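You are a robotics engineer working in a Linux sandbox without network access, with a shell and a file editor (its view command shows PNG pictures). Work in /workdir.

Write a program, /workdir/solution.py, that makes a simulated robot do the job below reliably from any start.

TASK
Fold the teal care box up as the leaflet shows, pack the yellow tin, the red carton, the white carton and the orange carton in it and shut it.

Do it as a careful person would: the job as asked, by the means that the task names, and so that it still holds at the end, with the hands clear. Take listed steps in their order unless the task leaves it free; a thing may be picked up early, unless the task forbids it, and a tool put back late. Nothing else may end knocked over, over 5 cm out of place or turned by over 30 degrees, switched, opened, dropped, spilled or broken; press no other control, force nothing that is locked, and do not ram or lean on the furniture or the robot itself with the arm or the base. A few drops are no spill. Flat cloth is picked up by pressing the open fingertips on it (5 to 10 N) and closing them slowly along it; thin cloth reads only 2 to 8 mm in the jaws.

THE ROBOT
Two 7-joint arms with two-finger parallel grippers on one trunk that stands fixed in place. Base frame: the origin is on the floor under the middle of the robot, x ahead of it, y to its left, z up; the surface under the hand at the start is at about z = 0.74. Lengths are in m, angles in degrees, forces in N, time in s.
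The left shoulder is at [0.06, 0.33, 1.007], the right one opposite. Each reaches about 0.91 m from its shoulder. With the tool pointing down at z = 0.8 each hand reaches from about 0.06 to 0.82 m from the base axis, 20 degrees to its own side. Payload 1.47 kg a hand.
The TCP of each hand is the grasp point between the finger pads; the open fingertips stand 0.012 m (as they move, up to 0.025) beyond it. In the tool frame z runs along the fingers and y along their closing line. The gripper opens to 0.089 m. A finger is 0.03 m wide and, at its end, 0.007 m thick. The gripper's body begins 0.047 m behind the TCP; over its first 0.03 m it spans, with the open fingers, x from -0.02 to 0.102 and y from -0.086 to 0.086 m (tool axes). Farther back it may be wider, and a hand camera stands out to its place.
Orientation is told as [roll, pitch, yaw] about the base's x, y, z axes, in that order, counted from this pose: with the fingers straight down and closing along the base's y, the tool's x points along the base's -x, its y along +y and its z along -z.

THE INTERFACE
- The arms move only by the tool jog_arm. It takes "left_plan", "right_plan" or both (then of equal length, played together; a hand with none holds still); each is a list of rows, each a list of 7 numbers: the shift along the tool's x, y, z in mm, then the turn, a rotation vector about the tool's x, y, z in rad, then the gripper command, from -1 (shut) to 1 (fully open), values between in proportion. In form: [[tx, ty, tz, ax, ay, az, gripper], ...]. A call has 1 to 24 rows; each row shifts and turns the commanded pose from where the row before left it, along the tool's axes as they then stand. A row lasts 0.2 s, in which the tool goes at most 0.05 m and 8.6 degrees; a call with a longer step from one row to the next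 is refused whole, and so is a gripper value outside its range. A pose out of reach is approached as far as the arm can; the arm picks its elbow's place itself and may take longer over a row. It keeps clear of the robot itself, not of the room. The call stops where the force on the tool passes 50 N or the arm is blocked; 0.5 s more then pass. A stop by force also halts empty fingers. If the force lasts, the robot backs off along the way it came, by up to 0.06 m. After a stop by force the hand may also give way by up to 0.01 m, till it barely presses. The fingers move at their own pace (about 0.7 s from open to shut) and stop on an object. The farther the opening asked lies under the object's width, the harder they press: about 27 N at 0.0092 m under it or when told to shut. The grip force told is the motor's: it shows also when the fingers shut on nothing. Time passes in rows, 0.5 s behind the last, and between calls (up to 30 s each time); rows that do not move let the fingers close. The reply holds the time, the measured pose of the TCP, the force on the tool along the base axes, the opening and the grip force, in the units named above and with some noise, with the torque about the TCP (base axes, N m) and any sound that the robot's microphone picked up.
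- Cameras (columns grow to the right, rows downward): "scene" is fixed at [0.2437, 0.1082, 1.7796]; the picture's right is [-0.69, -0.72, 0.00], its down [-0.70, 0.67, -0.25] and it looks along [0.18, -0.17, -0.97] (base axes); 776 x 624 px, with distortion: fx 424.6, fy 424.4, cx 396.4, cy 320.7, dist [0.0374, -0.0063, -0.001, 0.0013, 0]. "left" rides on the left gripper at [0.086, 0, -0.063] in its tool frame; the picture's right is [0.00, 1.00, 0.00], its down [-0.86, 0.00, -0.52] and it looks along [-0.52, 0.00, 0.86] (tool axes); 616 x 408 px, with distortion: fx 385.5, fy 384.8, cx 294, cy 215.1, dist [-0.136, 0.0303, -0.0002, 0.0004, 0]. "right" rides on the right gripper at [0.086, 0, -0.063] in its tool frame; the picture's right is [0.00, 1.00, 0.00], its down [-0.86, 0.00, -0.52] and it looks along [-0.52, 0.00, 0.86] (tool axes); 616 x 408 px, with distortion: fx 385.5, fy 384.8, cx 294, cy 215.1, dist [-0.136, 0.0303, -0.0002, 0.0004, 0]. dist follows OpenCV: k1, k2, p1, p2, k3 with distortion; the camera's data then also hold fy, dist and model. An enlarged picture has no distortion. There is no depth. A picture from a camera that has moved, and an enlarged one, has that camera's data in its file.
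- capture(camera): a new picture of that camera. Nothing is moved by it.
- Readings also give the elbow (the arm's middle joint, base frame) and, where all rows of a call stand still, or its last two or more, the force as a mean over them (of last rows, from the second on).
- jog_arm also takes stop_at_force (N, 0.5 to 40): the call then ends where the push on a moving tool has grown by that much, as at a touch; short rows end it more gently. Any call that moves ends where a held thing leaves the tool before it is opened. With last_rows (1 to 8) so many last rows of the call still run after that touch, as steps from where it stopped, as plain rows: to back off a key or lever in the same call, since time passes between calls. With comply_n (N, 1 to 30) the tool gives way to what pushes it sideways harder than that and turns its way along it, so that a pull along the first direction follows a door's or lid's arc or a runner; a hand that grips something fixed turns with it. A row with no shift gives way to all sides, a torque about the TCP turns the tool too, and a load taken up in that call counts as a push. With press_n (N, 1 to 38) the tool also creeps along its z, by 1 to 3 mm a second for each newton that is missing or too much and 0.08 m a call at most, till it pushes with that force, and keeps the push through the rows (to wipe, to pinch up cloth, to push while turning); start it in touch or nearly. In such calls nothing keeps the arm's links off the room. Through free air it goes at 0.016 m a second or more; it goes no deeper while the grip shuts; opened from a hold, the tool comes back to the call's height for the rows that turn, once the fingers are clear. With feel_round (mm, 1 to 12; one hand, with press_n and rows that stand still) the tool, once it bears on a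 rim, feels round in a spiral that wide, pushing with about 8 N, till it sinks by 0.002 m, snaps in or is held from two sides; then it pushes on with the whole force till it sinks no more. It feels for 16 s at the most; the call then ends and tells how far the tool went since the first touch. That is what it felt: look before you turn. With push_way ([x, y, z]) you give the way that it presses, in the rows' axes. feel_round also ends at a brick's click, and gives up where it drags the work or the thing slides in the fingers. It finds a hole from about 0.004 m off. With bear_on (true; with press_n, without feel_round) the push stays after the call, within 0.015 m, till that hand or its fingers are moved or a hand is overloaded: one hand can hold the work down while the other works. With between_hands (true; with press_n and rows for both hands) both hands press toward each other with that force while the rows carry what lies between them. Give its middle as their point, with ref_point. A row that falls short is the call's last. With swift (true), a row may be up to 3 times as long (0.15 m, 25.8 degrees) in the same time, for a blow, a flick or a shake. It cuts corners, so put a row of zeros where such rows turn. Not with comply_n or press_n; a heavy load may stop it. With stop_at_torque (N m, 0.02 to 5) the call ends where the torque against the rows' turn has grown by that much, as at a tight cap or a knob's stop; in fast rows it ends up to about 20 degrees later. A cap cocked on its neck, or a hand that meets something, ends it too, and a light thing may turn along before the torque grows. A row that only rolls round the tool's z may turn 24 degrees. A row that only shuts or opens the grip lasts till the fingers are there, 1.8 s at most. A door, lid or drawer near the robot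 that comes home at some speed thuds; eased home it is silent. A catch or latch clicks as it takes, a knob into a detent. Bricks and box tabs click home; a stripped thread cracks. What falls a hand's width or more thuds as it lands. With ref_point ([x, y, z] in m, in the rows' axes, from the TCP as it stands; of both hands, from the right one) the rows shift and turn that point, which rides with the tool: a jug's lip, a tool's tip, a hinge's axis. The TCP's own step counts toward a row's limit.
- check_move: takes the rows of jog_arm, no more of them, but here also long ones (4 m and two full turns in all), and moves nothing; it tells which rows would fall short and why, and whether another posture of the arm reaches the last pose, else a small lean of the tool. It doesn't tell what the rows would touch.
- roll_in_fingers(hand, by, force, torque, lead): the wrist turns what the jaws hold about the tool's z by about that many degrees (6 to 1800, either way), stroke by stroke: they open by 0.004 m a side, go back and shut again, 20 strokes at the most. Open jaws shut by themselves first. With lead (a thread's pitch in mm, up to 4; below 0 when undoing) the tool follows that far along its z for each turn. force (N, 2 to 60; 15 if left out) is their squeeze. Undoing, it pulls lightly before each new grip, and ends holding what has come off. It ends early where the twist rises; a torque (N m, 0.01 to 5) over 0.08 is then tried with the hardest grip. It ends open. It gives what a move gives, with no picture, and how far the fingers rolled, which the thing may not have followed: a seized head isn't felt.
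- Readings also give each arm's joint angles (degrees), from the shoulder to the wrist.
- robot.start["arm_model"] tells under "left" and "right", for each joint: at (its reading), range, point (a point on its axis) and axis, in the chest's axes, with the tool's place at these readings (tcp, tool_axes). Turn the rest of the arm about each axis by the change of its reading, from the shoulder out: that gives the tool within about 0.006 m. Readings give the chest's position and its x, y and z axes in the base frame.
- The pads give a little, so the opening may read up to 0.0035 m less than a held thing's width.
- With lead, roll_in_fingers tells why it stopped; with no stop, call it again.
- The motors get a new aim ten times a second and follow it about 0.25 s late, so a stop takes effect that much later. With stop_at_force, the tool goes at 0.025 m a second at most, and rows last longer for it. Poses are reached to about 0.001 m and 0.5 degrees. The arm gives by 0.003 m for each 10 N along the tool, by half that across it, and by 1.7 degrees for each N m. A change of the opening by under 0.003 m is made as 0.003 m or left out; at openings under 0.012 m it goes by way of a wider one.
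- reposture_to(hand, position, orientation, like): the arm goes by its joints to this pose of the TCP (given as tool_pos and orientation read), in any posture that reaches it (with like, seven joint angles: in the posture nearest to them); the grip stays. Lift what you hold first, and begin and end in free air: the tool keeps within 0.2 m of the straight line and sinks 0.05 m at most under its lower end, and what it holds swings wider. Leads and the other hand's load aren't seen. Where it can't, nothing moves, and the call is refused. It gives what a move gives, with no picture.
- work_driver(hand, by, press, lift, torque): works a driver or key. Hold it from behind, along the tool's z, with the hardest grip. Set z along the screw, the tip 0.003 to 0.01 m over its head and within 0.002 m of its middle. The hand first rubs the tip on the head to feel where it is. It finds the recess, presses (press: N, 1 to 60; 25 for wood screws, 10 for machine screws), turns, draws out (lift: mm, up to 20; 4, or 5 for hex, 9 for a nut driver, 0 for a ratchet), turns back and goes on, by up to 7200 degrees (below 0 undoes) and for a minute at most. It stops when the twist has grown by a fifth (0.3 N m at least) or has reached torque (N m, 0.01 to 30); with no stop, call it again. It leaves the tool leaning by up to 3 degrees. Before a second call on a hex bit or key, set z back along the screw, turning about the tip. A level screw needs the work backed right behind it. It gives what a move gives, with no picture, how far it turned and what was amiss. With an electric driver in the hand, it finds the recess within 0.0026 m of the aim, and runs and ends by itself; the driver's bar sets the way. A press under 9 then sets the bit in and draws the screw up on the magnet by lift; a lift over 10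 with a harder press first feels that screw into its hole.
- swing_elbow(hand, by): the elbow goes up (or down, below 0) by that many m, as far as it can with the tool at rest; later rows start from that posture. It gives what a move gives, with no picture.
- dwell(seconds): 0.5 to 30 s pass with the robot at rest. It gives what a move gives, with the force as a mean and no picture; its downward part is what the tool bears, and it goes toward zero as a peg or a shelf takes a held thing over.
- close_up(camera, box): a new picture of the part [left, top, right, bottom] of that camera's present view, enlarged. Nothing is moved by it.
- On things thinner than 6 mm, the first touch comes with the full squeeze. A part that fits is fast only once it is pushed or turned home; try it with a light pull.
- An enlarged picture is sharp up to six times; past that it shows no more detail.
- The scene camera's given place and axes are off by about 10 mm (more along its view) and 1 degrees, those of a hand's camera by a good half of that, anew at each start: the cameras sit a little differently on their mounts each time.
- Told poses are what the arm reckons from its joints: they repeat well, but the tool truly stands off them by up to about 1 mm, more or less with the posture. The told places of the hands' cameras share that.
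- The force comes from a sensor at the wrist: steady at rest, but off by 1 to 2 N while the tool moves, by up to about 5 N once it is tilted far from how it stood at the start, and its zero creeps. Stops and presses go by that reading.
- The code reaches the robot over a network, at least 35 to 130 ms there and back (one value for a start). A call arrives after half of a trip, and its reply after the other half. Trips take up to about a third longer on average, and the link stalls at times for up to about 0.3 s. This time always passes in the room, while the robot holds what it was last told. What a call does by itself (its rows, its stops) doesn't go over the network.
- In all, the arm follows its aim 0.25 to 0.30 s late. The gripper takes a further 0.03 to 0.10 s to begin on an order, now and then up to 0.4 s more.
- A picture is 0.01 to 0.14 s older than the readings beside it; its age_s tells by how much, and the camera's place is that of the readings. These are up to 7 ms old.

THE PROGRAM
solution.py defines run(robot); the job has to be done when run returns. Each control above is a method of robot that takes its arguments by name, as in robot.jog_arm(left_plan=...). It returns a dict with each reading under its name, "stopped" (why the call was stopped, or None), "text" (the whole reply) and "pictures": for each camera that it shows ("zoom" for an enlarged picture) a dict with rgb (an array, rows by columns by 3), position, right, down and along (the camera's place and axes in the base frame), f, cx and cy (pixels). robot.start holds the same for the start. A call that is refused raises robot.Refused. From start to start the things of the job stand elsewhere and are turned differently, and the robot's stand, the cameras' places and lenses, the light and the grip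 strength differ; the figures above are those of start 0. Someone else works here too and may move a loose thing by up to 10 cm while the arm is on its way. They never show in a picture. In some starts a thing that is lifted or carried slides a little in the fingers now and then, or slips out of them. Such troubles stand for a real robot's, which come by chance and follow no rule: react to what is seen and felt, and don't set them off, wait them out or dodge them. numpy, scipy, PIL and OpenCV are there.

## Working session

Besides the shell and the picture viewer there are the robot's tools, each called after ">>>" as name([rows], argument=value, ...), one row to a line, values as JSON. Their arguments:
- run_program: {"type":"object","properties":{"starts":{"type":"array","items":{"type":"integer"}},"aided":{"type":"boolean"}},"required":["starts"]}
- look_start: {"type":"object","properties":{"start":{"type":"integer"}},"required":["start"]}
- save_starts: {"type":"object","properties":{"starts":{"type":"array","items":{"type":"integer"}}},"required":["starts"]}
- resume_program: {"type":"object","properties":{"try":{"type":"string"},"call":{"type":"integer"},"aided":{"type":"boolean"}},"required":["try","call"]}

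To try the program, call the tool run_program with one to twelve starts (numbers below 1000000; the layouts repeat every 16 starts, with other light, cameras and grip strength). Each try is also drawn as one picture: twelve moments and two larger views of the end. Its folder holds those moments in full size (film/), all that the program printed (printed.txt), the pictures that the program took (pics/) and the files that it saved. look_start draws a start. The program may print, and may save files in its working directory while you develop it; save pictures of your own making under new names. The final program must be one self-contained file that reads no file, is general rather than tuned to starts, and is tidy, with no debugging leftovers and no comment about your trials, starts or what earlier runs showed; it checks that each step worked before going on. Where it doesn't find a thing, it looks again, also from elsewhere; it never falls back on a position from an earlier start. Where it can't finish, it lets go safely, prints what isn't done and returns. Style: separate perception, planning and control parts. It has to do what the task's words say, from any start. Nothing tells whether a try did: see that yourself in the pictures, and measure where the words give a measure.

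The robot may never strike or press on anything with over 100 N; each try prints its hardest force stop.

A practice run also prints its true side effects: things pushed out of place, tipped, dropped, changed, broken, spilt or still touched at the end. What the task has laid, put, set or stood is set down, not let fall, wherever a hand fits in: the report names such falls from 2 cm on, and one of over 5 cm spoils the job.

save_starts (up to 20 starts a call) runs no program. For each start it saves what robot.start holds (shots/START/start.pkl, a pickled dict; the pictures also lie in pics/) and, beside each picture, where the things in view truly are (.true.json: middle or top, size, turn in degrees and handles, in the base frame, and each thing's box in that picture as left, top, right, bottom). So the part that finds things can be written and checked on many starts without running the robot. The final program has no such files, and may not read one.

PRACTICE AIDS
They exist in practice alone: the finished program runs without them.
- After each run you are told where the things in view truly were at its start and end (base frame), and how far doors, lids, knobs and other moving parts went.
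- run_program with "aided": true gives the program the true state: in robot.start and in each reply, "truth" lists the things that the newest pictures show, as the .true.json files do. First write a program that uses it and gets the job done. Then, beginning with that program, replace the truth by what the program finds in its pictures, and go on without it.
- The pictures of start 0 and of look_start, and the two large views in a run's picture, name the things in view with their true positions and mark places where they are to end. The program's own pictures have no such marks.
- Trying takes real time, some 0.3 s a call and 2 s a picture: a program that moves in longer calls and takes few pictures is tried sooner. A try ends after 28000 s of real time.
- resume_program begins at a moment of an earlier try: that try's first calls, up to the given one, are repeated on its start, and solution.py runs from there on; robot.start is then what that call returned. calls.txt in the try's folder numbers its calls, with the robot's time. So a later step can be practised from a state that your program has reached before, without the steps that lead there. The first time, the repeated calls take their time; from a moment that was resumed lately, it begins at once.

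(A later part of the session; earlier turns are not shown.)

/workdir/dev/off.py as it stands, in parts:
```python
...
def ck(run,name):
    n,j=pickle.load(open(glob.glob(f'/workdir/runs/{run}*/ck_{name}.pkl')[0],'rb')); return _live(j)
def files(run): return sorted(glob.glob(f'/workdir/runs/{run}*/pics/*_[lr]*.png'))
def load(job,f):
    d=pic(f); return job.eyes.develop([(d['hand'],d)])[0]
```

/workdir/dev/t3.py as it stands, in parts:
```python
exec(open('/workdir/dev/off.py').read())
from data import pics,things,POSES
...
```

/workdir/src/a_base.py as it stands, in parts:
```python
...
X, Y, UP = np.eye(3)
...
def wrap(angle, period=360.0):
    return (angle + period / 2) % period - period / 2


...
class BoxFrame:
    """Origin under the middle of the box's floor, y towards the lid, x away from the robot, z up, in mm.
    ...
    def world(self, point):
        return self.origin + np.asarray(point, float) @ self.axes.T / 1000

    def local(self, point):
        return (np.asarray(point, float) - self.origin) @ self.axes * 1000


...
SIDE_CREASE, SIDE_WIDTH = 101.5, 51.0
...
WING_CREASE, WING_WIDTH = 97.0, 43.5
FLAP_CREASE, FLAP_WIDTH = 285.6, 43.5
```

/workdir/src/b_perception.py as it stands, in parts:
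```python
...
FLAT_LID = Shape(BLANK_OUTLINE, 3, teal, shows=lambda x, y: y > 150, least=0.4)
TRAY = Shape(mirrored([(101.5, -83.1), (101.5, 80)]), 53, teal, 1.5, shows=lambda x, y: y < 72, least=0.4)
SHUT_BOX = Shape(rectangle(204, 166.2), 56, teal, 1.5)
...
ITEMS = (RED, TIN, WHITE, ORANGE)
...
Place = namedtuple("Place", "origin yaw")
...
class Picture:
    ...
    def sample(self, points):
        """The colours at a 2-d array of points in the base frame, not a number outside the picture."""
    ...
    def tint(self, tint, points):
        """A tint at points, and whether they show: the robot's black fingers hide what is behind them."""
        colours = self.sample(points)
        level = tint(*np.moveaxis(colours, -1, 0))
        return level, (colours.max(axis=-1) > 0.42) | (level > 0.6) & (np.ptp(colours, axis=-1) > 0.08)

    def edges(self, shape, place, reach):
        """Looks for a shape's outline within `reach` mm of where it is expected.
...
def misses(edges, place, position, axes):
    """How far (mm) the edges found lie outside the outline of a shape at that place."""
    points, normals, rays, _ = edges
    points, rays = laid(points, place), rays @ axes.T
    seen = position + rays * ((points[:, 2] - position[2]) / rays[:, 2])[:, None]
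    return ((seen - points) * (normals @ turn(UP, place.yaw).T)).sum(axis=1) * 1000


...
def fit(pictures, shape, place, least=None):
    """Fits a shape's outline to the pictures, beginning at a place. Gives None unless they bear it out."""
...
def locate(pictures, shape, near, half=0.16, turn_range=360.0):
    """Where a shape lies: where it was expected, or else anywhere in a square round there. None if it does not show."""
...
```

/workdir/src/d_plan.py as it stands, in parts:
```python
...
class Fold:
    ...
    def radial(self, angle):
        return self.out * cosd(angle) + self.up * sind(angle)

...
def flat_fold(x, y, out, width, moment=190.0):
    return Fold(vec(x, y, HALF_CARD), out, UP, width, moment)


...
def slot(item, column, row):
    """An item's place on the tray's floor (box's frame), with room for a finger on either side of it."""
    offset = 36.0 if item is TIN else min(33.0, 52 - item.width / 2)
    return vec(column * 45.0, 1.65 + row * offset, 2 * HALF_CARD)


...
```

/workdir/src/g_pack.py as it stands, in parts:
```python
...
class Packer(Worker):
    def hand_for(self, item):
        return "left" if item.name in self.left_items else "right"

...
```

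```bash
cd /workdir && cat src/g_pack.py src/h_job.py; cat dev/build.py; cat dev/off.py; cat dev/ed.py; cat dev/lg; ls dev; ls
```

```text
# ---------------------------------------------------------------------------------------------------------------
# The job: handling the items
# ---------------------------------------------------------------------------------------------------------------

class Packer(Worker):
    def hand_for(self, item):
        return "left" if item.name in self.left_items else "right"

    def other(self, hand):
        return HANDS[1 - HANDS.index(hand)]

    def watch(self, hand):
        """A view of the tray from a hand's own side, clear of the other hand's work."""
        eye = vec(0, 330, 370) if hand == self.lid_hand else vec(0, -290, 340)
        return gaze(self.box.world(eye), self.box.axes @ (UP * 25 - eye), OUTWARDS[hand])

    def crowding(self, item, points):
        """How badly points on a hand come up against the other items, the box or what else stands on the table."""
        heights = GROUND.local(points)[:, 2]
        cost = np.maximum(0, 25 - self.table.clearance(points) - heights / 5).sum() / 10
        for other in ITEMS:
            if other is not item:
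                place = self.places[other.name]
                local = (points - place.origin) @ turn(UP, place.yaw) * 1000
                cost += 4 * (np.abs(local) < (other.length / 2 + 3, other.width / 2 + 3, other.height)).all(axis=1).sum()
        if self.formed:
            local = self.box.local(points)
            x, y, z = local.T
            low = (np.abs(x) < 110) & (y > -90) & (y < 310) & (z < np.interp(y, [110, 220], [58, 145]))
            cost += 4 * (low & ~in_tray(local)).sum()
        return cost

    def best_grasp(self, item):
        hand, place = self.hand_for(item), self.places[item.name]
        walled_in = self.formed and in_tray(self.box.local(place.origin))
        for grasp in grasps(item, place, hand, lambda points: self.crowding(item, points)):
            if (grasp.plain or not walled_in) and all(self.arms.reaches(hand, grasp.pose(place, rise)) for rise in (0, 110)):
                return grasp
        raise Trouble("the %s is out of reach" % item.name)

    def seek(self, item):
        """Looks for an item from over where it was last seen, and then from all over that side of the table."""
        hand, last = self.hand_for(item), self.places[item.name]
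        for view in (overhead(last.origin, 0.4), *survey_views(hand)):
            place = locate(self.look({hand: view}, 190), item.shape, last, 0.4)
            if place:
                self.places[item.name] = place
                return
        raise Trouble("lost sight of the %s" % item.name)

    def holds(self, hand, grasp):
        return abs(self.arms.opening(hand) - grasp.width + 1) < 5

    def take(self, item):
        """Grips an item after a look from just over it. Gives the grasp."""
        hand, arms = self.hand_for(item), self.arms
        for _ in range(6):
            grasp, before = self.best_grasp(item), self.places[item.name]
            place = locate(self.look({hand: grasp.pose(before, 110, FULL_OPEN)}, 190 if self.formed else 110), item.shape, before)
            if place is None:
                self.seek(item)
                continue
            swing = wrap(place.yaw - before.yaw, item.shape.period)
            place = self.places[item.name] = Place(place.origin, before.yaw + swing)
            if np.linalg.norm(place.origin - before.origin) > 0.02 or abs(swing) > 15:
                continue
            arms.move(hand, grasp.pose(place, 60, grasp.opening), grasp.pose(place, 22, grasp.opening))
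            if not arms.feel(hand, grasp.pose(place, 0, grasp.opening), 5, 5):
                arms.move(hand, grasp.pose(place), rest=1)
                if self.holds(hand, grasp):
                    return grasp
                arms.move(hand, grasp.pose(place, 0, grasp.opening), rest=1)
        raise Trouble("could not get hold of the %s" % item.name)

    def carry(self, hand, grasp, poses):
        """Tells if the item is still in the fingers at the end."""
        self.arms.move(hand, *(self.arms.within_reach(hand, pose) for pose in poses), step=30, rest=1, carrying=True)
        return self.holds(hand, grasp)

    def release(self, hand, opening, height):
        """Opens the fingers where they are and lifts them."""
        here = self.arms.pose(hand)._replace(opening=opening)
        self.arms.move(hand, here, rest=1)
        self.arms.move(hand, self.raised(here, height))

    def set_aside(self, item, grasp):
        """Carries an item, low over the table, to where it is out of the way and easy to take."""
        hand, place = self.hand_for(item), self.places[item.name]
        others = [other.origin for name, other in self.places.items() if name != item.name]
        target = self.box if self.formed else work_place(self.table, self.box)
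        spot = Place(parking_spot(self.table, hand, place.origin, others, lambda points: in_the_way(points, self.box, target, 25)),
                     place.yaw)
        if self.carry(hand, grasp, [grasp.pose(place, LIFT), grasp.pose(spot, LIFT), grasp.pose(spot, 12)]):
            self.arms.feel(hand, grasp.pose(spot, -1), 4, 5)
        self.places[item.name] = Place(vec(*self.arms.pose(hand).position[:2], TABLE_LEVEL), place.yaw)
        self.release(hand, grasp.opening, 60)
        self.seek(item)

    def put_in(self, item, grasp, point):
        """Carries an item up to the tray, looks how it lies in the fingers, and sets it down at a point of the floor."""
        hand, arms, place = self.hand_for(item), self.arms, self.places[item.name]
        swing = 90.0 * OUTWARDS[hand][1] if item is TIN else 0.0   # only so is there room for the fingers beside the tin

        def at(spot, turned=0.0, slid=np.zeros(3)):
            return Place(self.box.world(spot) - turn(UP, turned) @ slid, wrap(self.box.yaw, 180) + turned - grasp.twist)

        approach, entry = way_in(self.box.local(place.origin))
        if self.carry(hand, grasp, [grasp.pose(place, LIFT), *(grasp.pose(at(spot)) for spot in approach)]):
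            meant, other = at(approach[-1]), self.other(hand)
            self.find_box(TRAY, {other: self.watch(other)}, 190)
            slid = (fit(self.eyes.take([hand]), item.shape, meant, 0.25) or meant).origin - meant.origin
            over = at(vec(point[0], point[1], OVER_WALL), swing, slid)
            if self.carry(hand, grasp, [*(grasp.pose(at(spot)) for spot in entry), grasp.pose(over)]):
                arms.feel(hand, grasp.pose(at(point - UP, swing, slid)), 4, 5)
        self.places[item.name] = Place(vec(*arms.pose(hand).position[:2], TABLE_LEVEL), at(point, swing).yaw)
        self.release(hand, grasp.width + 7, 75)
        self.look({hand: self.above(0)}, 190)

    def pack(self):
        self.formed = True
        self.find_box(TRAY, {hand: self.watch(hand) for hand in HANDS}, 190)
        for hand, column in ((self.lid_hand, -1), (self.front_hand, 1)):
            for item, row in zip([item for item in ITEMS if self.hand_for(item) == hand], (-1, 1)):
                grasp = self.take(item)
                while not grasp.plain:
                    self.set_aside(item, grasp)
                    grasp = self.take(item)
                self.put_in(item, grasp, slot(item, column, row))
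            self.travel(hand, self.watch(hand), 190)
        self.find_box(TRAY, {self.front_hand: self.above(0, 0.3)})


# ---------------------------------------------------------------------------------------------------------------
# The job: its steps in their order
# ---------------------------------------------------------------------------------------------------------------

class Job(Folder, Packer):
    def survey(self):
        """Looks over the table till the blank and all the items are found."""
        arms, views = self.arms, {hand: survey_views(hand) for hand in HANDS}
        arms.follow({hand: [arms.pose(hand)._replace(position=X * min(0.42, arms.pose(hand).position[0]) + OUTWARDS[hand] * 0.3 + UP * 1.13)]
                     for hand in HANDS})
        for hand in HANDS:
            arms.reposture(hand, views[hand][0])
        shots, blank = [], None
        for count, poses in enumerate(zip(*views.values()), 1):
            arms.follow({hand: [pose] for hand, pose in zip(HANDS, poses)}, rest=1)
            shots += self.eyes.shoot(HANDS)
            if count < 4:
                continue
            pictures = self.eyes.develop(shots)
            blank = blank or self.eyes.learn(pictures)
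            self.places = {item.name: locate(pictures, item.shape, Place(vec(0.58, 0, TABLE_LEVEL), 0.0), 0.7) for item in ITEMS}
            if blank and all(self.places.values()):
                break
        else:
            missing = [name for name, place in (("teal box", blank), *self.places.items()) if not place]
            raise Trouble("did not find the " + " or the ".join(missing))
        self.box = BoxFrame(*blank)
        self.table = Table(pictures, [(BLANK, blank)] + [(item.shape, self.places[item.name]) for item in ITEMS])
        self.left_items = sorted(self.places, key=lambda name: -self.places[name].origin[1])[:2]

    def make_room(self):
        """Puts aside the items that lie where the blank or the hands have to go."""
        for item in ITEMS:
            for _ in range(4):
                if not in_the_way(self.places[item.name].origin[None], self.box, work_place(self.table, self.box))[0]:
                    break
                self.set_aside(item, self.take(item))
            else:
                raise Trouble("could not put the %s aside" % item.name)

    def straighten(self):
        """Drags the blank to the place where it is folded."""
        for _ in range(8):
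            self.make_room()
            middle = self.box.world(Y * 70)
            self.find_box(BLANK, {hand: overhead(middle + OUTWARDS[hand] * 0.16, 0.37) for hand in HANDS})
            target = work_place(self.table, self.box)
            errors = target.local(self.box.world([vec(0, -30, 0), vec(0, 200, 0)])) - [vec(0, -30, 0), vec(0, 200, 0)]
            if (np.abs(errors) < (5, 15, 1)).all():
                return
            self.drag(target)
        raise Trouble("could not slide the blank to the table's edge")

    def shut(self):
        self.shut_lid()
        self.look({hand: self.watch(hand) for hand in HANDS}, 190)

    def steps(self):
        return [("find the things", self.survey), ("lay the blank straight", self.straighten),
                ("fold the sides up", self.fold_sides), ("fold the ears in", self.fold_ears),
                ("fold the front wall", self.fold_front), ("fold the back wall", self.raise_back),
                ("fold the lid's wings and flap", self.fold_lid_edges), ("stand the tray on the table", self.lower_tray),
                ("pack the box", self.pack), ("shut the box", self.shut)]
#!/usr/bin/env python3
# build.py final | build.py experiment.py [run_prefix checkpoint [run_prefix2 call]] | build.py multi RUN:step[:last] ...
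import sys,glob,base64,pickle,zlib
s=''.join(open(f).read() for f in sorted(glob.glob('/workdir/src/*.py')))
def find(run,name): return glob.glob(f'/workdir/runs/{run}*/**/{name}',recursive=True)[0]
enc=lambda n,j: base64.b64encode(zlib.compress(pickle.dumps((n,j)))).decode()
H=open('/workdir/dev/harness.py').read()
if sys.argv[1]=='multi':
    C=[]
    for a in sys.argv[2:]:
        run,st,*last=a.split(':'); n,j=pickle.load(open(find(run,f'ck_s{st}.pkl'),'rb')); print(run,'call',n)
        C.append((j[2]['arms'][2]['state']['time'],enc(n,j),int(st),int(last[0]) if last else 99))
    s+=H+f'\nMULTI={C!r}\n'+'''
_run=run
def run(robot):
    global CK,experiment
    _,CK,a,b=min(MULTI,key=lambda c:abs(c[0]-robot.start['time']))
    experiment=lambda job: steps(job,a,b)
    _run(robot)
'''
elif sys.argv[1]!='final':
    ck=None
    if len(sys.argv)>2:
        f=find(sys.argv[2],f'ck_{sys.argv[3]}.pkl'); n,j=pickle.load(open(f,'rb'))
        if len(sys.argv)>4:
            n=int(sys.argv[5]); e=[e for e in pickle.load(open(find(sys.argv[4],'log.pkl'),'rb')) if e[0]<=n][-1]
            arms=j[2]['arms'][2]; arms['aims']=e[2]; arms['state'].update(e[3])
        ck=enc(n,j); print(f,'call',n)
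    s+=H+f'\nCK={ck!r}\n'+open('/workdir/dev/'+sys.argv[1]).read()
compile(s,'solution.py','exec'); open('/workdir/solution.py','w').write(s)
import pickle,sys,glob,numpy as np,json
sys.path.insert(0,'/workdir/dev')
from data import pic
exec(''.join(open(f).read() for f in sorted(glob.glob('/workdir/src/*.py'))))
_s=open('/workdir/dev/harness.py').read(); exec(_s[_s.index('def _live'):_s.index('def run(')])
np.set_printoptions(precision=2,suppress=True,linewidth=170)
def ck(run,name):
    n,j=pickle.load(open(glob.glob(f'/workdir/runs/{run}*/ck_{name}.pkl')[0],'rb')); return _live(j)
def files(run): return sorted(glob.glob(f'/workdir/runs/{run}*/pics/*_[lr]*.png'))
def load(job,f):
    d=pic(f); return job.eyes.develop([(d['hand'],d)])[0]
def sub(f,a,b):
    f='/workdir/src/'+[x for x in __import__('os').listdir('/workdir/src') if x.startswith(f)][0]
    s=open(f).read(); assert s.count(a)==1,(f,a,s.count(a)); open(f,'w').write(s.replace(a,b))
def subdef(f,name,new):
    """replace a def (method or function) by name"""
    import re
    f='/workdir/src/'+[x for x in __import__('os').listdir('/workdir/src') if x.startswith(f)][0]
    L=open(f).read().split('\n'); i=[k for k,l in enumerate(L) if re.match(r'\s*def %s\('%name,l)]; assert len(i)==1,(name,i); i=i[0]
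    ind=len(L[i])-len(L[i].lstrip()); j=i+1
    while j<len(L) and (not L[j].strip() or len(L[j])-len(L[j].lstrip())>ind): j+=1
    while not L[j-1].strip(): j-=1
    L[i:j]=new.strip('\n').split('\n') if new else []
    open(f,'w').write('\n'.join(L))
#!/bin/bash
# lg RUN pattern|-tail
f=$(ls -d /workdir/runs/$1*/log.txt | head -1); shift
if [[ $1 == -* ]]; then tail $1 $f; else grep -E "$1" $f; fi | sed -e 's/-0\.0/0/g; s/\.0\([] ]\)/\1/g' | cut -c1-${W:-200}
all.py
build.py
data.py
e1.py
e2.py
e3.py
e4.py
ed.py
fitk.py
geo.py
go
harness.py
kin.py
l
lg
lib0.py
mont.py
off.py
ortho.py
outline.py
rdlog.py
reach.py
rest.py
sw.py
t1.py
t2.py
t3.py
true_poses.npy
x1.py
x10.py
x11.py
x12.py
x13.py
x14.py
x15.py
x16.py
x17.py
x18.py
x2.py
x3.py
x4.py
x5.py
x6.py
x7.py
x8.py
x9.py
bak
dev
pics
runs
shots
solution.py
src
start0
```

```bash
cd /workdir && cat dev/harness.py dev/all.py dev/go dev/mont.py dev/data.py; ls runs | tail -12; nproc
```

```text
# ======== dev harness ========
import pickle as _pk, base64 as _b64, traceback as _tb
np.set_printoptions(precision=1,suppress=True,linewidth=160)
import sys as _sys
_LOG=open('log.txt','w')
def say(*a): print(*a,file=_LOG,flush=True)
class _Spy:
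    def __init__(s,robot,n): s.r=robot; s.start=robot.start; s.Refused=robot.Refused; s.n=n; s.log=[]; s.job=None; s.truth=robot.start.get('truth')
    def __getattr__(s,name):
        f=getattr(s.r,name)
        def g(**k):
            r=f(**k); s.n+=name!='check_move'
            if 'truth' in r: s.truth=r['truth']
            extra=[l for l in r['text'].split('\n') if not l.startswith(('left_','right_','chest','time','left joints','right joints')) and 'times; it' not in l and not l.startswith(('the things','truth'))]
            extra=[l[:170] for l in extra if l.strip() and 'changed by as much' not in l and 'stops so far' not in l]
            if s.job and 'left_tool_pos' in r and name not in('capture','close_up'):
                s.job.arms.state.update(r); fr=_sys._getframe(1); names=[]
                while fr:
                    if fr.f_code.co_name not in('call','follow','move','experiment','run','travel','<module>') and isinstance(fr.f_locals.get('self'),(Job,Arms)): names.append(fr.f_code.co_name)
                    fr=fr.f_back
                rep(s.job,'<'.join(names[:2])+('!' if r['stopped'] else ''),*[h for h in HANDS if h+'_plan' in k or k.get('hand')==h])
                s.log.append((s.n,name,dict(s.job.arms.aims),{a:b for a,b in r.items() if a not in('pictures','text')}))
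            if extra and name not in('capture','close_up'): say('   !',extra)
            return r
        return g
SHORT={'left side':'ls','right side':'rs','left front ear':'lfe','right front ear':'rfe','left back ear':'lbe','right back ear':'rbe','front wall':'fw','wall top':'wt','inner wall':'iw','back wall':'bw','lid':'lid','lid flap':'flap','left lid wing':'lw','right lid wing':'rw'}
def truth(job): return {t['name'].replace('teal care box ',''):t for t in (job.arms.robot.truth or [])}
_last={}
def _f(v,n=1): return '['+' '.join(f'{x:.{n}f}' for x in v)+']'
def rep(job,tag,*hands):
    t=truth(job); b=t.get('teal care box'); s=f"{job.arms.robot.n} {job.arms.state['time']:.0f}s {tag}"
    if job.box:
        for h in hands:
            p=job.arms.pose(h); s+=f" |{'L' if h==job.lid_hand else 'F'} {_f(job.box.local(p.position+p.axes[:,2]*fingertip_reach(p.opening)/1000))} F{_f(job.box.axes.T@job.arms.force(h))} w{job.arms.opening(h):.0f}"
    s+=' |'
    for n,v in sorted(t.items()):
        if 'now' in v and abs(v['now']-_last.get(n,0))>1.2: s+=f" {SHORT[n]}={v['now']:.0f}"; _last[n]=v['now']
    if b and job.box:
        d=f" d{_f(job.box.local(b['centre'])[:2],0)} {wrap(b['yaw']-job.box.yaw):.0f}".replace('-0','0')+(f" tilt{b['tilt']}" if b['tilt'] else '')
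        if d!=_last.get('d'): s+=d; _last['d']=d
    for h in hands:
        for it in ITEMS:
            if it.name in t and tag.startswith(('carry','feel','release','take')):
                p=job.arms.pose(h); d=(np.array(t[it.name]['centre'])-p.position)@p.axes*1000
                if np.linalg.norm(d)<70: s+=f" {it.name[:3]}{_f(d,0)}"+(f"tilt{t[it.name]['tilt']}" if t[it.name].get('tilt') else '')
    say(s)
def true_box(job):
    t=truth(job); b=t['teal care box']; pts=[(vec(0,0),b['centre'][:2])]
    for n,p in(('lid',(0,132.6)),('back wall',(0,81.6)),('front wall',(0,-81.6)),('left side',(-101.5,0)),('right side',(101.5,0)),('lid flap',(0,285.6)),('wall top',(0,-132.6))):
        if n in t and abs(t[n]['pivot'][2]-.7415)<.0016: pts.append((vec(*p)/1000,t[n]['pivot'][:2]))
    f=lambda x: np.r_[np.concatenate([x[:2]+turn(UP,x[2])[:2,:2]@p-q for p,q in pts]),wrap(x[2]-b['yaw'])*.001]
    x=least_squares(f,[*b['centre'][:2],b['yaw']]).x
    return BoxFrame(x[:2],x[2])
def snap(job,point=(0,0,0),half=0.2):
    c=job.scene0; d=job.box.world(point)-c['position']; z=d@c['along']; u=c['cx']+c['f']*(d@c['right'])/z; v=c['cy']+c['f']*(d@c['down'])/z; w=c['f']*half/z
    job.arms.robot.close_up(camera='scene',box=[int(max(0,u-w)),int(max(0,v-w*.8)),int(min(775,u+w)),int(min(623,v+w*.8))])
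def checkpoint(job,name):
    r=job.arms.robot; job.arms.robot=None; st=job.arms.state; job.arms.state={k:v for k,v in st.items() if k not in('pictures','text')}
    try: open(f'ck_{name}.pkl','wb').write(_pk.dumps((r.n,_plain(job))))
    except Exception as e: print('ck failed',e)
    job.arms.robot=r; say(f'== ck {name} call {r.n} t {st["time"]}')
def _plain(o):
    if isinstance(o,tuple) and hasattr(o,'_fields'): return ('@nt',type(o).__name__,[_plain(x) for x in o])
    if isinstance(o,dict): return {k:_plain(v) for k,v in o.items()}
    if isinstance(o,list): return [_plain(v) for v in o]
    if type(o).__name__ in globals() and isinstance(globals()[type(o).__name__],type) and hasattr(o,'__dict__'): return ('@ob',type(o).__name__,{k:(v.astype('f4') if k=='grid' else _plain(v)) for k,v in o.__dict__.items() if not(k=='arms' and type(o).__name__!='Job')})
    return o
def _live(o):
    if isinstance(o,tuple) and len(o)==3 and isinstance(o[0],str) and o[0]=='@nt': return globals()[o[1]](*[_live(x) for x in o[2]])
    if isinstance(o,tuple) and len(o)==3 and isinstance(o[0],str) and o[0]=='@ob':
        x=object.__new__(globals()[o[1]]); x.__dict__.update({k:_live(v) for k,v in o[2].items()}); return x
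    if isinstance(o,dict): return {k:_live(v) for k,v in o.items()}
    if isinstance(o,list): return [_live(v) for v in o]
    return o
def run(robot):
    if CK:
        n,j=_pk.loads(__import__('zlib').decompress(_b64.b64decode(CK))); job=_live(j); spy=_Spy(robot,n); job.arms.robot=spy
        job.eyes.arms=job.arms
    else:
        spy=_Spy(robot,0); job=Job(spy); job.scene0={k:v for k,v in robot.start['pictures']['scene'].items() if k!='rgb'}
    spy.job=job
    try: experiment(job)
    except Exception: say(_tb.format_exc()[-700:])
    open('log.pkl','wb').write(_pk.dumps(_plain([list(x) for x in spy.log])))

def steps(job,first=0,last=99):
    for i,(what,step) in list(enumerate(job.steps()))[first:last]:
        step(); checkpoint(job,f's{i+1}')
def probe_paths(job,fn):
    """runs fn with follow() replaced by check_move"""
    a=job.arms; R=a.robot.r; out=[]; f0=a.follow
    def fake(paths,**k):
        for h,p in paths.items():
            here=a.aims[h]; p=[a.chain[h].aim(x,a.joints(h)) for x in p]
            for i in range(0,len(p),23):
                t=R.check_move(**{h+'_plan':a._relative(h,[p[0]._replace(position=p[0].position+UP*.1)]+p[i:i+23])})['text']; a.aims[h]=here
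                if 'every row' not in t: out.append(t[:150])
    a.follow=fake
    try: fn()
    finally: del a.follow
    return out
def experiment(job): steps(job)
#!/bin/bash
# go RUN first [last] : build to resume after checkpoint s<first>
cd /workdir; echo "def experiment(job): steps(job,$2,${3:-99})" > dev/rest.py; python3 dev/build.py rest.py $1 s$2
import sys,glob,os
from PIL import Image,ImageDraw
# usage: mont.py run pattern cols width [indices]
run=sorted(glob.glob('/workdir/runs/*'),key=lambda s:int(os.path.basename(s).split('_')[0]))[int(sys.argv[1])] if sys.argv[1].startswith('-') else glob.glob('/workdir/runs/'+sys.argv[1]+'*')[0]
f=sorted(glob.glob(run+'/'+sys.argv[2]))
cols=int(sys.argv[3]);w=int(sys.argv[4])
if len(sys.argv)>5:
    a=sys.argv[5]
    f=f[slice(*[int(x) if x else None for x in a.split(':')])] if ':' in a else [f[int(i)] for i in a.split(',')]
ims=[Image.open(x).convert('RGB') for x in f]
ims=[i.resize((w,int(i.height*w/i.width)),Image.LANCZOS) for i in ims]
h=max(i.height for i in ims);rows=(len(ims)+cols-1)//cols
W=Image.new('RGB',(w*min(cols,len(ims)),h*rows))
for k,i in enumerate(ims):
    ImageDraw.Draw(i).text((3,3),os.path.basename(f[k]),fill=(255,255,0))
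    W.paste(i,((k%cols)*w,(k//cols)*h))
W.save('/tmp/a.png');print(run,len(f),W.size)
import glob,json,pickle,numpy as np,cv2,os
def pic(f):
    c=json.load(open(f[:-4]+'.json')); c={k:(np.array(v) if isinstance(v,list) else v) for k,v in c.items()}
    c['rgb']=cv2.imread(f)[...,::-1].copy(); c['hand']='left' if 'left' in os.path.basename(f) else 'right'; c['file']=f; return c
def pics(run,skip0=True):
    d=glob.glob(f'/workdir/runs/{run}*')[0]
    return [pic(f) for f in sorted(glob.glob(d+'/pics/*.png')) if ('left' in f or 'right' in f) and not(skip0 and '000_' in f)]
def things(start):
    T={}
    for f in glob.glob(f'/workdir/shots/{start%16}/pics/*.true.json'):
        for t in json.load(open(f))['things']: T[t['name']]=t
    return T
POSES=np.load('/workdir/dev/true_poses.npy')
063_start16
064_start16
064_start19
064_start24
064_start25
065_start19
066_start25
067_start16
067_start19
067_start25
068_start25
069_start19
2
```

```bash
cd /workdir && ls runs/068_start25/pics/*.png | xargs -n1 basename | tr '\n' ' '; echo; ls runs/069_start19/pics/*.png | xargs -n1 basename | tr '\n' ' '; echo; dev/lg 068 '== ck'; python3 dev/mont.py 068 'pics/*_[lr]*.png' 5 380
```

```text
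124_right.png 166_left.png 167_right.png 178_left.png 204_left.png 214_left.png 215_right.png 219_left.png 226_right.png 227_left.png 233_left.png 236_left.png 242_right.png 243_left.png 250_left.png 255_right.png 262_left.png 263_right.png 271_right.png 275_right.png 282_left.png 283_right.png 289_right.png 293_right.png 319_left.png 320_right.png 
215_left.png 216_right.png 218_left.png 225_right.png 226_left.png 232_left.png 234_left.png 241_right.png 242_left.png 249_left.png 252_right.png 258_left.png 259_right.png 266_right.png 268_right.png 274_left.png 275_right.png 282_right.png 285_right.png 312_left.png 313_right.png 
== ck s5 call 129 t 236.9
== ck s6 call 143 t 268.4
== ck s7 call 168 t 322.6
== ck s8 call 173 t 332.8
== ck s9 call 250 t 460.0
== ck s10 call 276 t 504.5
/workdir/runs/068_start25 26 (1900, 1506)
```

View /tmp/a.png

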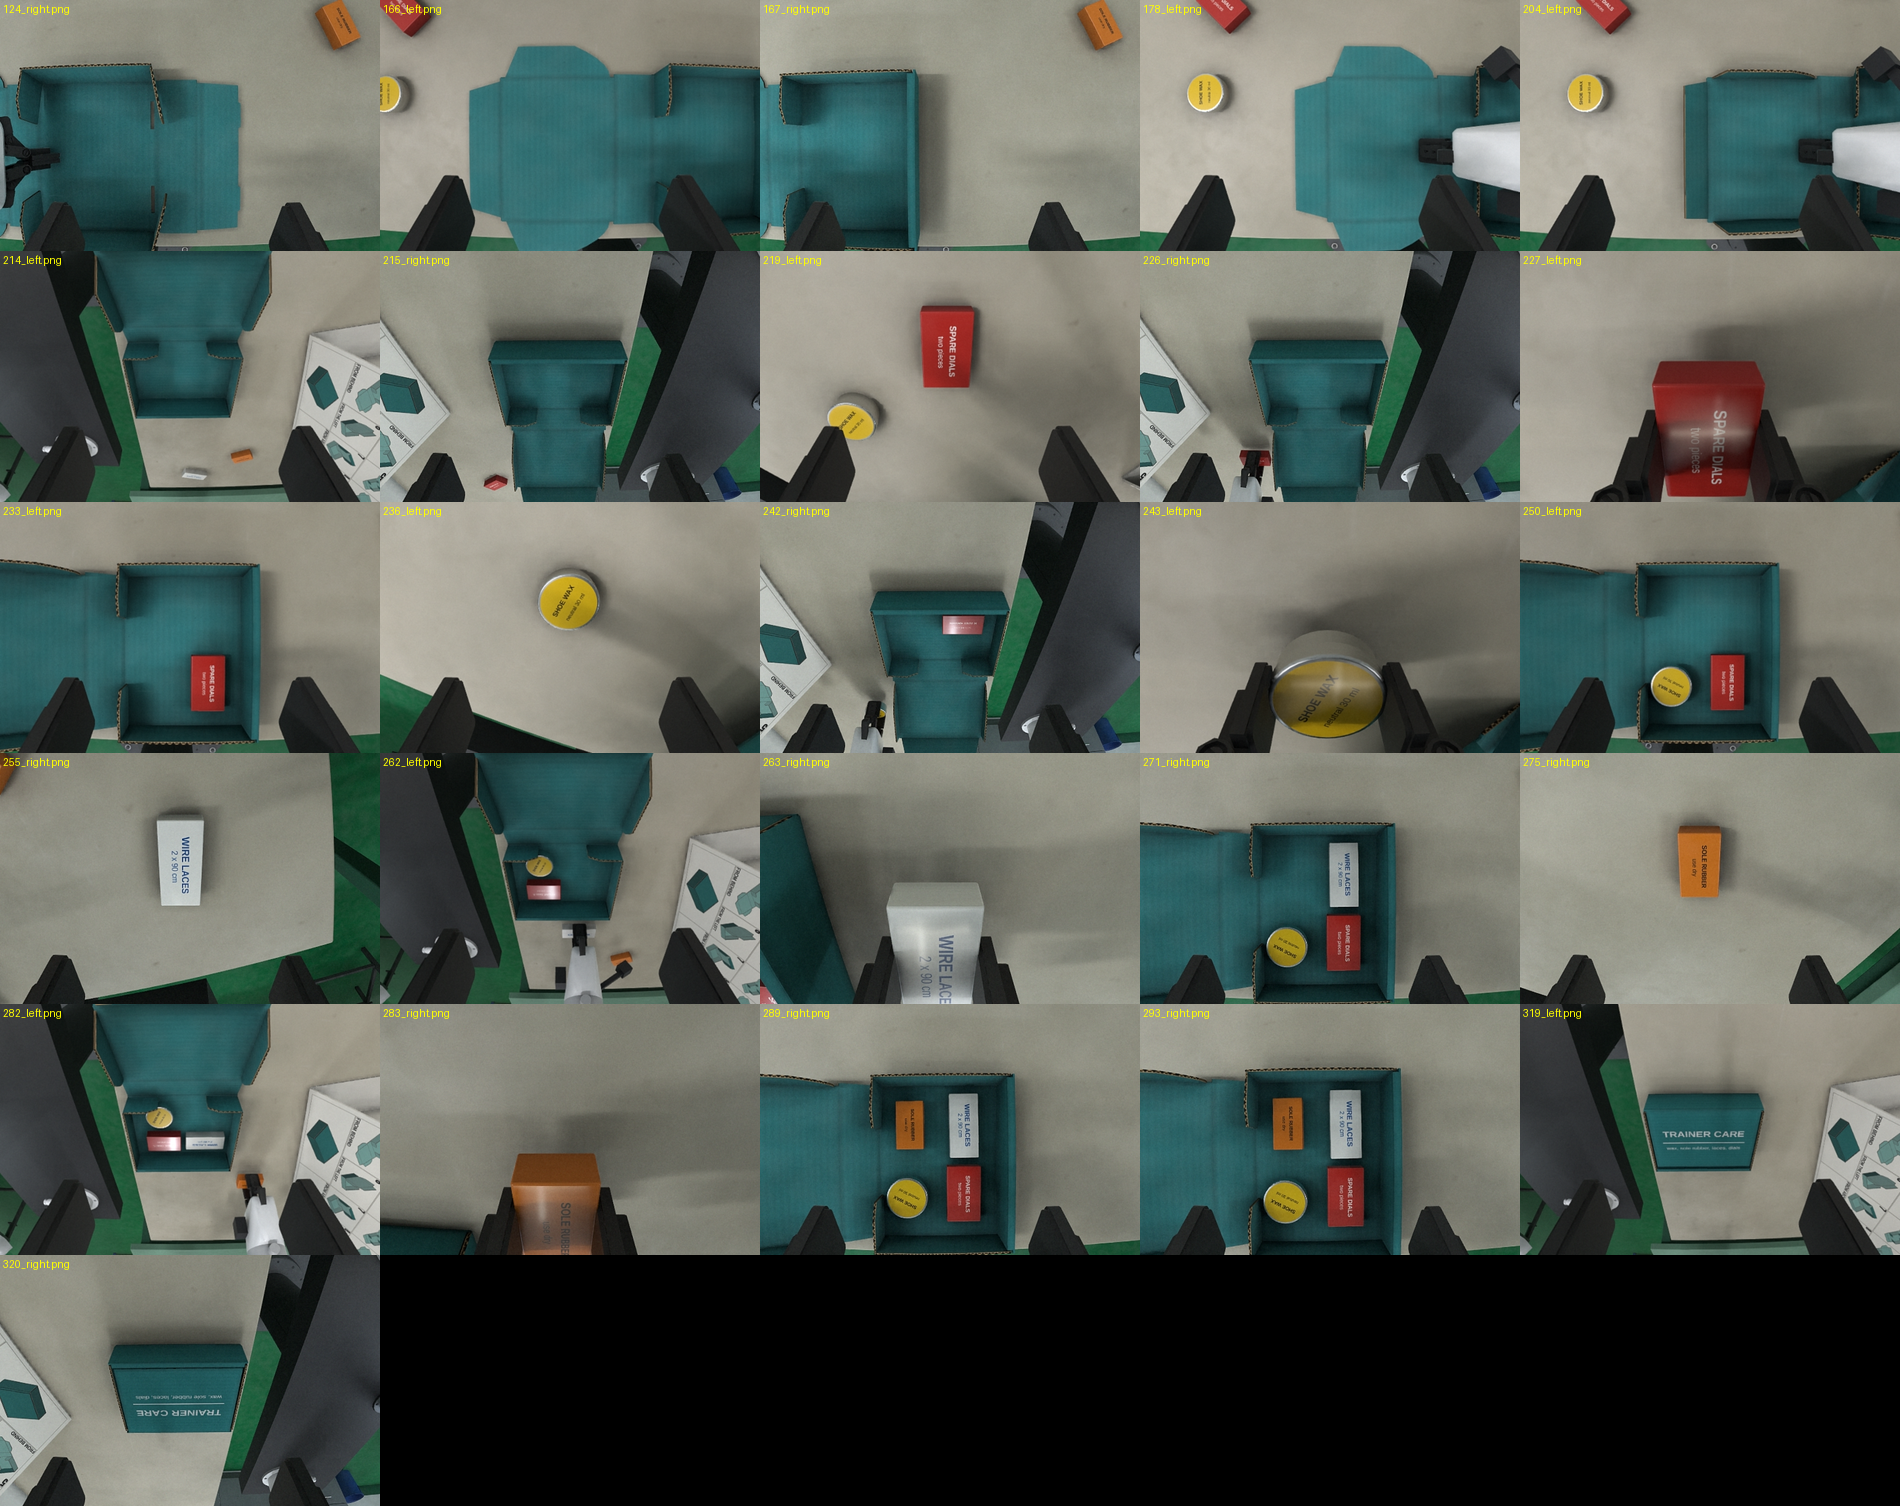

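```bash
cd /workdir && cat > /tmp/t.py <<'E'
exec(open('/workdir/dev/off.py').read())
import time
def steep(p,box,fold,offs):
    al=np.cross(fold.out,UP); A=np.arange(0,120)
    pts=np.array([[fold.crease+fold.radial(a)*fold.width+al*o for a in A] for o in offs])
    level,shows=p.tint(teal,box.world(pts))
    return [(int((l<0.5).sum()),int((~s).sum())) for l,s in zip(level,shows)]
for run,idx in (('068',[233,250,271,289,293]),('069',[232,249,266,282,285])):
    job=ck(run,'s9'); F={int(f.split('/')[-1][:3]):f for f in files(run)}
    for i in idx:
        p=load(job,F[i]); b=fit([p],TRAY,job.box); out=[]
        for hand,col in((job.lid_hand,-1),(job.front_hand,1)):
            for it,row in zip([it for it in ITEMS if job.hand_for(it)==hand],(-1,1)):
                s=slot(it,col,row); w=job.box.world(s); t=time.time()
                pl=locate([p],it.shape,Place(w,wrap(job.box.yaw,180)),0.12)
                c=p.sample(w[None,None]+UP*0.018+np.array([[[0.02,0.012,0]]]))[0,0]
                out.append((it.name[:3],None if pl is None else (np.round(job.box.local(pl.origin)-s,1)[:2].tolist(),round(wrap(pl.yaw-job.box.yaw,it.shape.period),1)),np.round(c,2).tolist() if pl else ''))
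        print(run,i,None if b is None else job.box.local(b.origin)[:2],out)
job=ck('068','s7'); F={int(f.split('/')[-1][:3]):f for f in files('068')}
for i in (178,204):
    p=load(job,F[i]); b=BoxFrame(*(fit([p],FLAT_LID,job.box) or (job.box.origin,job.box.yaw)))
    print(i,job.box.local(b.origin),[steep(p,job.box,flat_fold(x*WING_CREASE,225,x*X,WING_WIDTH),(-30,0,30)) for x in(1,-1)],steep(p,job.box,flat_fold(0,FLAP_CREASE,Y,FLAP_WIDTH),(-50,0,50)))
job=ck('067_start25','s4')
for i in (124,166,167):
    p=load(job,F[i]); print(i,[steep(p,job.box,flat_fold(x*SIDE_CREASE,0,x*X,SIDE_WIDTH),(-50,0,50)) for x in(1,-1)])
for run,idx in (('068',[319,320]),('069',[312,313])):
    job=ck(run,'s10'); F={int(f.split('/')[-1][:3]):f for f in files(run)}; P=[load(job,F[i]) for i in idx]
    b=locate(P,SHUT_BOX,job.box); print(run,job.box.local(b.origin),wrap(b.yaw-job.box.yaw))
    for p in P:
        e=p.edges(SHUT_BOX,b,10); m=misses(e,b,p.position,p.axes)
        print('  ',[(n,round(float(np.median(m[(e.normals[:,:2]@n>0.9)&e.found])),1)) for n in ((1,0),(-1,0),(0,1),(0,-1))])
E
python3 /tmp/t.py
```

```text
068 233 [-0.53 -0.28] [('red', ([5.3, 1.9], np.float64(-0.4)), [1.1299999952316284, 0.33000001311302185, 0.33000001311302185]), ('yel', None, ''), ('whi', None, ''), ('ora', None, '')]
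068 250 [-0.6   0.04] [('red', ([5.1, 2.2], np.float64(-0.4)), [1.1299999952316284, 0.33000001311302185, 0.3100000023841858]), ('yel', ([0.8, 6.7], np.float64(0.0)), [1.3700000047683716, 1.190000057220459, 0.3499999940395355]), ('whi', None, ''), ('ora', None, '')]
068 271 [ 0.09 -0.19] [('red', ([5.2, 1.6], np.float64(-0.1)), [1.0099999904632568, 0.3199999928474426, 0.3199999928474426]), ('yel', ([1.8, 5.8], np.float64(-0.0)), [1.2100000381469727, 1.0499999523162842, 0.20999999344348907]), ('whi', ([2.3, 3.0], np.float64(0.3)), [1.149999976158142, 1.2000000476837158, 1.309999942779541]), ('ora', None, '')]
068 289 [ 0.28 -0.16] [('red', ([5.7, 1.7], np.float64(-0.3)), [1.0399999618530273, 0.33000001311302185, 0.3400000035762787]), ('yel', ([1.8, 5.8], np.float64(-0.0)), [1.2100000381469727, 1.0499999523162842, 0.20000000298023224]), ('whi', ([2.5, 3.1], np.float64(0.4)), [1.1399999856948853, 1.2000000476837158, 1.309999942779541]), ('ora', ([3.6, 4.3], np.float64(0.3)), [1.0099999904632568, 0.5799999833106995, 0.23000000417232513])]
068 293 [-0.  0.] [('red', ([5.4, 2.0], np.float64(-0.3)), [1.0499999523162842, 0.33000001311302185, 0.3400000035762787]), ('yel', ([1.7, 6.0], np.float64(-0.0)), [1.2100000381469727, 1.0499999523162842, 0.20000000298023224]), ('whi', ([2.3, 3.3], np.float64(0.3)), [1.149999976158142, 1.2000000476837158, 1.309999942779541]), ('ora', ([3.4, 4.3], np.float64(0.4)), [0.9900000095367432, 0.5600000023841858, 0.2199999988079071])]
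069 232 [-0.67 -0.05] [('red', ([-0.3, 1.0], np.float64(0.2)), [1.149999976158142, 0.2800000011920929, 0.25999999046325684]), ('yel', None, ''), ('whi', None, ''), ('ora', None, '')]
069 249 [-0.9   0.12] [('red', ([-0.5, 1.0], np.float64(0.1)), [1.159999966621399, 0.28999999165534973, 0.27000001072883606]), ('yel', ([-0.5, -0.4], np.float64(-0.0)), [1.4900000095367432, 1.5499999523162842, 1.5399999618530273]), ('whi', None, ''), ('ora', None, '')]
069 266 [-0.01  0.18] [('red', ([-0.3, 1.5], np.float64(0.4)), [0.9300000071525574, 0.23000000417232513, 0.2199999988079071]), ('yel', ([-0.4, 0.2], np.float64(0.0)), [1.2000000476837158, 1.149999976158142, 0.949999988079071]), ('whi', ([-0.7, 1.2], np.float64(0.6)), [1.0700000524520874, 1.1399999856948853, 1.2400000095367432]), ('ora', None, '')]
069 282 [-0.07  0.04] [('red', ([-0.4, 1.2], np.float64(0.1)), [0.9399999976158142, 0.23000000417232513, 0.2199999988079071]), ('yel', ([-0.5, -0.1], np.float64(-0.0)), [1.2200000286102295, 1.190000057220459, 1.0199999809265137]), ('whi', ([-0.9, 0.8], np.float64(0.7)), [1.100000023841858, 1.159999966621399, 1.2599999904632568]), ('ora', ([-1.9, 1.0], np.float64(0.3)), [0.9399999976158142, 0.5400000214576721, 0.20999999344348907])]
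069 285 [-0. -0.] [('red', ([-0.2, 1.3], np.float64(-0.1)), [0.9599999785423279, 0.23999999463558197, 0.23999999463558197]), ('yel', ([-0.4, -0.0], np.float64(0.0)), [1.2799999713897705, 1.2400000095367432, 1.0399999618530273]), ('whi', ([-0.7, 1.0], np.float64(0.3)), [1.100000023841858, 1.159999966621399, 1.2699999809265137]), ('ora', ([-1.8, 0.9], np.float64(0.1)), [0.9599999785423279, 0.5400000214576721, 0.20999999344348907])]
178 [-0.24  0.    0.  ] [[(37, 0), (37, 0), (38, 0)], [(0, 46), (0, 52), (0, 55)]] [(0, 0), (0, 0), (0, 0)]
204 [0. 0. 0.] [[(96, 0), (96, 0), (97, 1)], [(47, 82), (40, 83), (38, 58)]] [(52, 0), (53, 0), (53, 0)]
124 [[(83, 1), (82, 0), (82, 1)], [(0, 89), (0, 87), (37, 120)]]
166 [[(93, 0), (93, 0), (54, 66)], [(4, 116), (30, 90), (53, 120)]]
167 [[(91, 0), (91, 0), (90, 1)], [(4, 90), (7, 86), (37, 120)]]
068 [-2.85 -1.11  0.  ] -0.35646438187418994
   [((1, 0), -0.4), ((-1, 0), -7.7), ((0, 1), -0.9), ((0, -1), -4.7)]
   [((1, 0), 0.2), ((-1, 0), -8.1), ((0, 1), -0.7), ((0, -1), -0.7)]
069 [-3.64 -0.57  0.  ] 0.04794293210235878
   [((1, 0), -0.5), ((-1, 0), -8.0), ((0, 1), -1.9), ((0, -1), -2.1)]
   [((1, 0), 0.4), ((-1, 0), -8.6), ((0, 1), -1.6), ((0, -1), -1.2)]
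```

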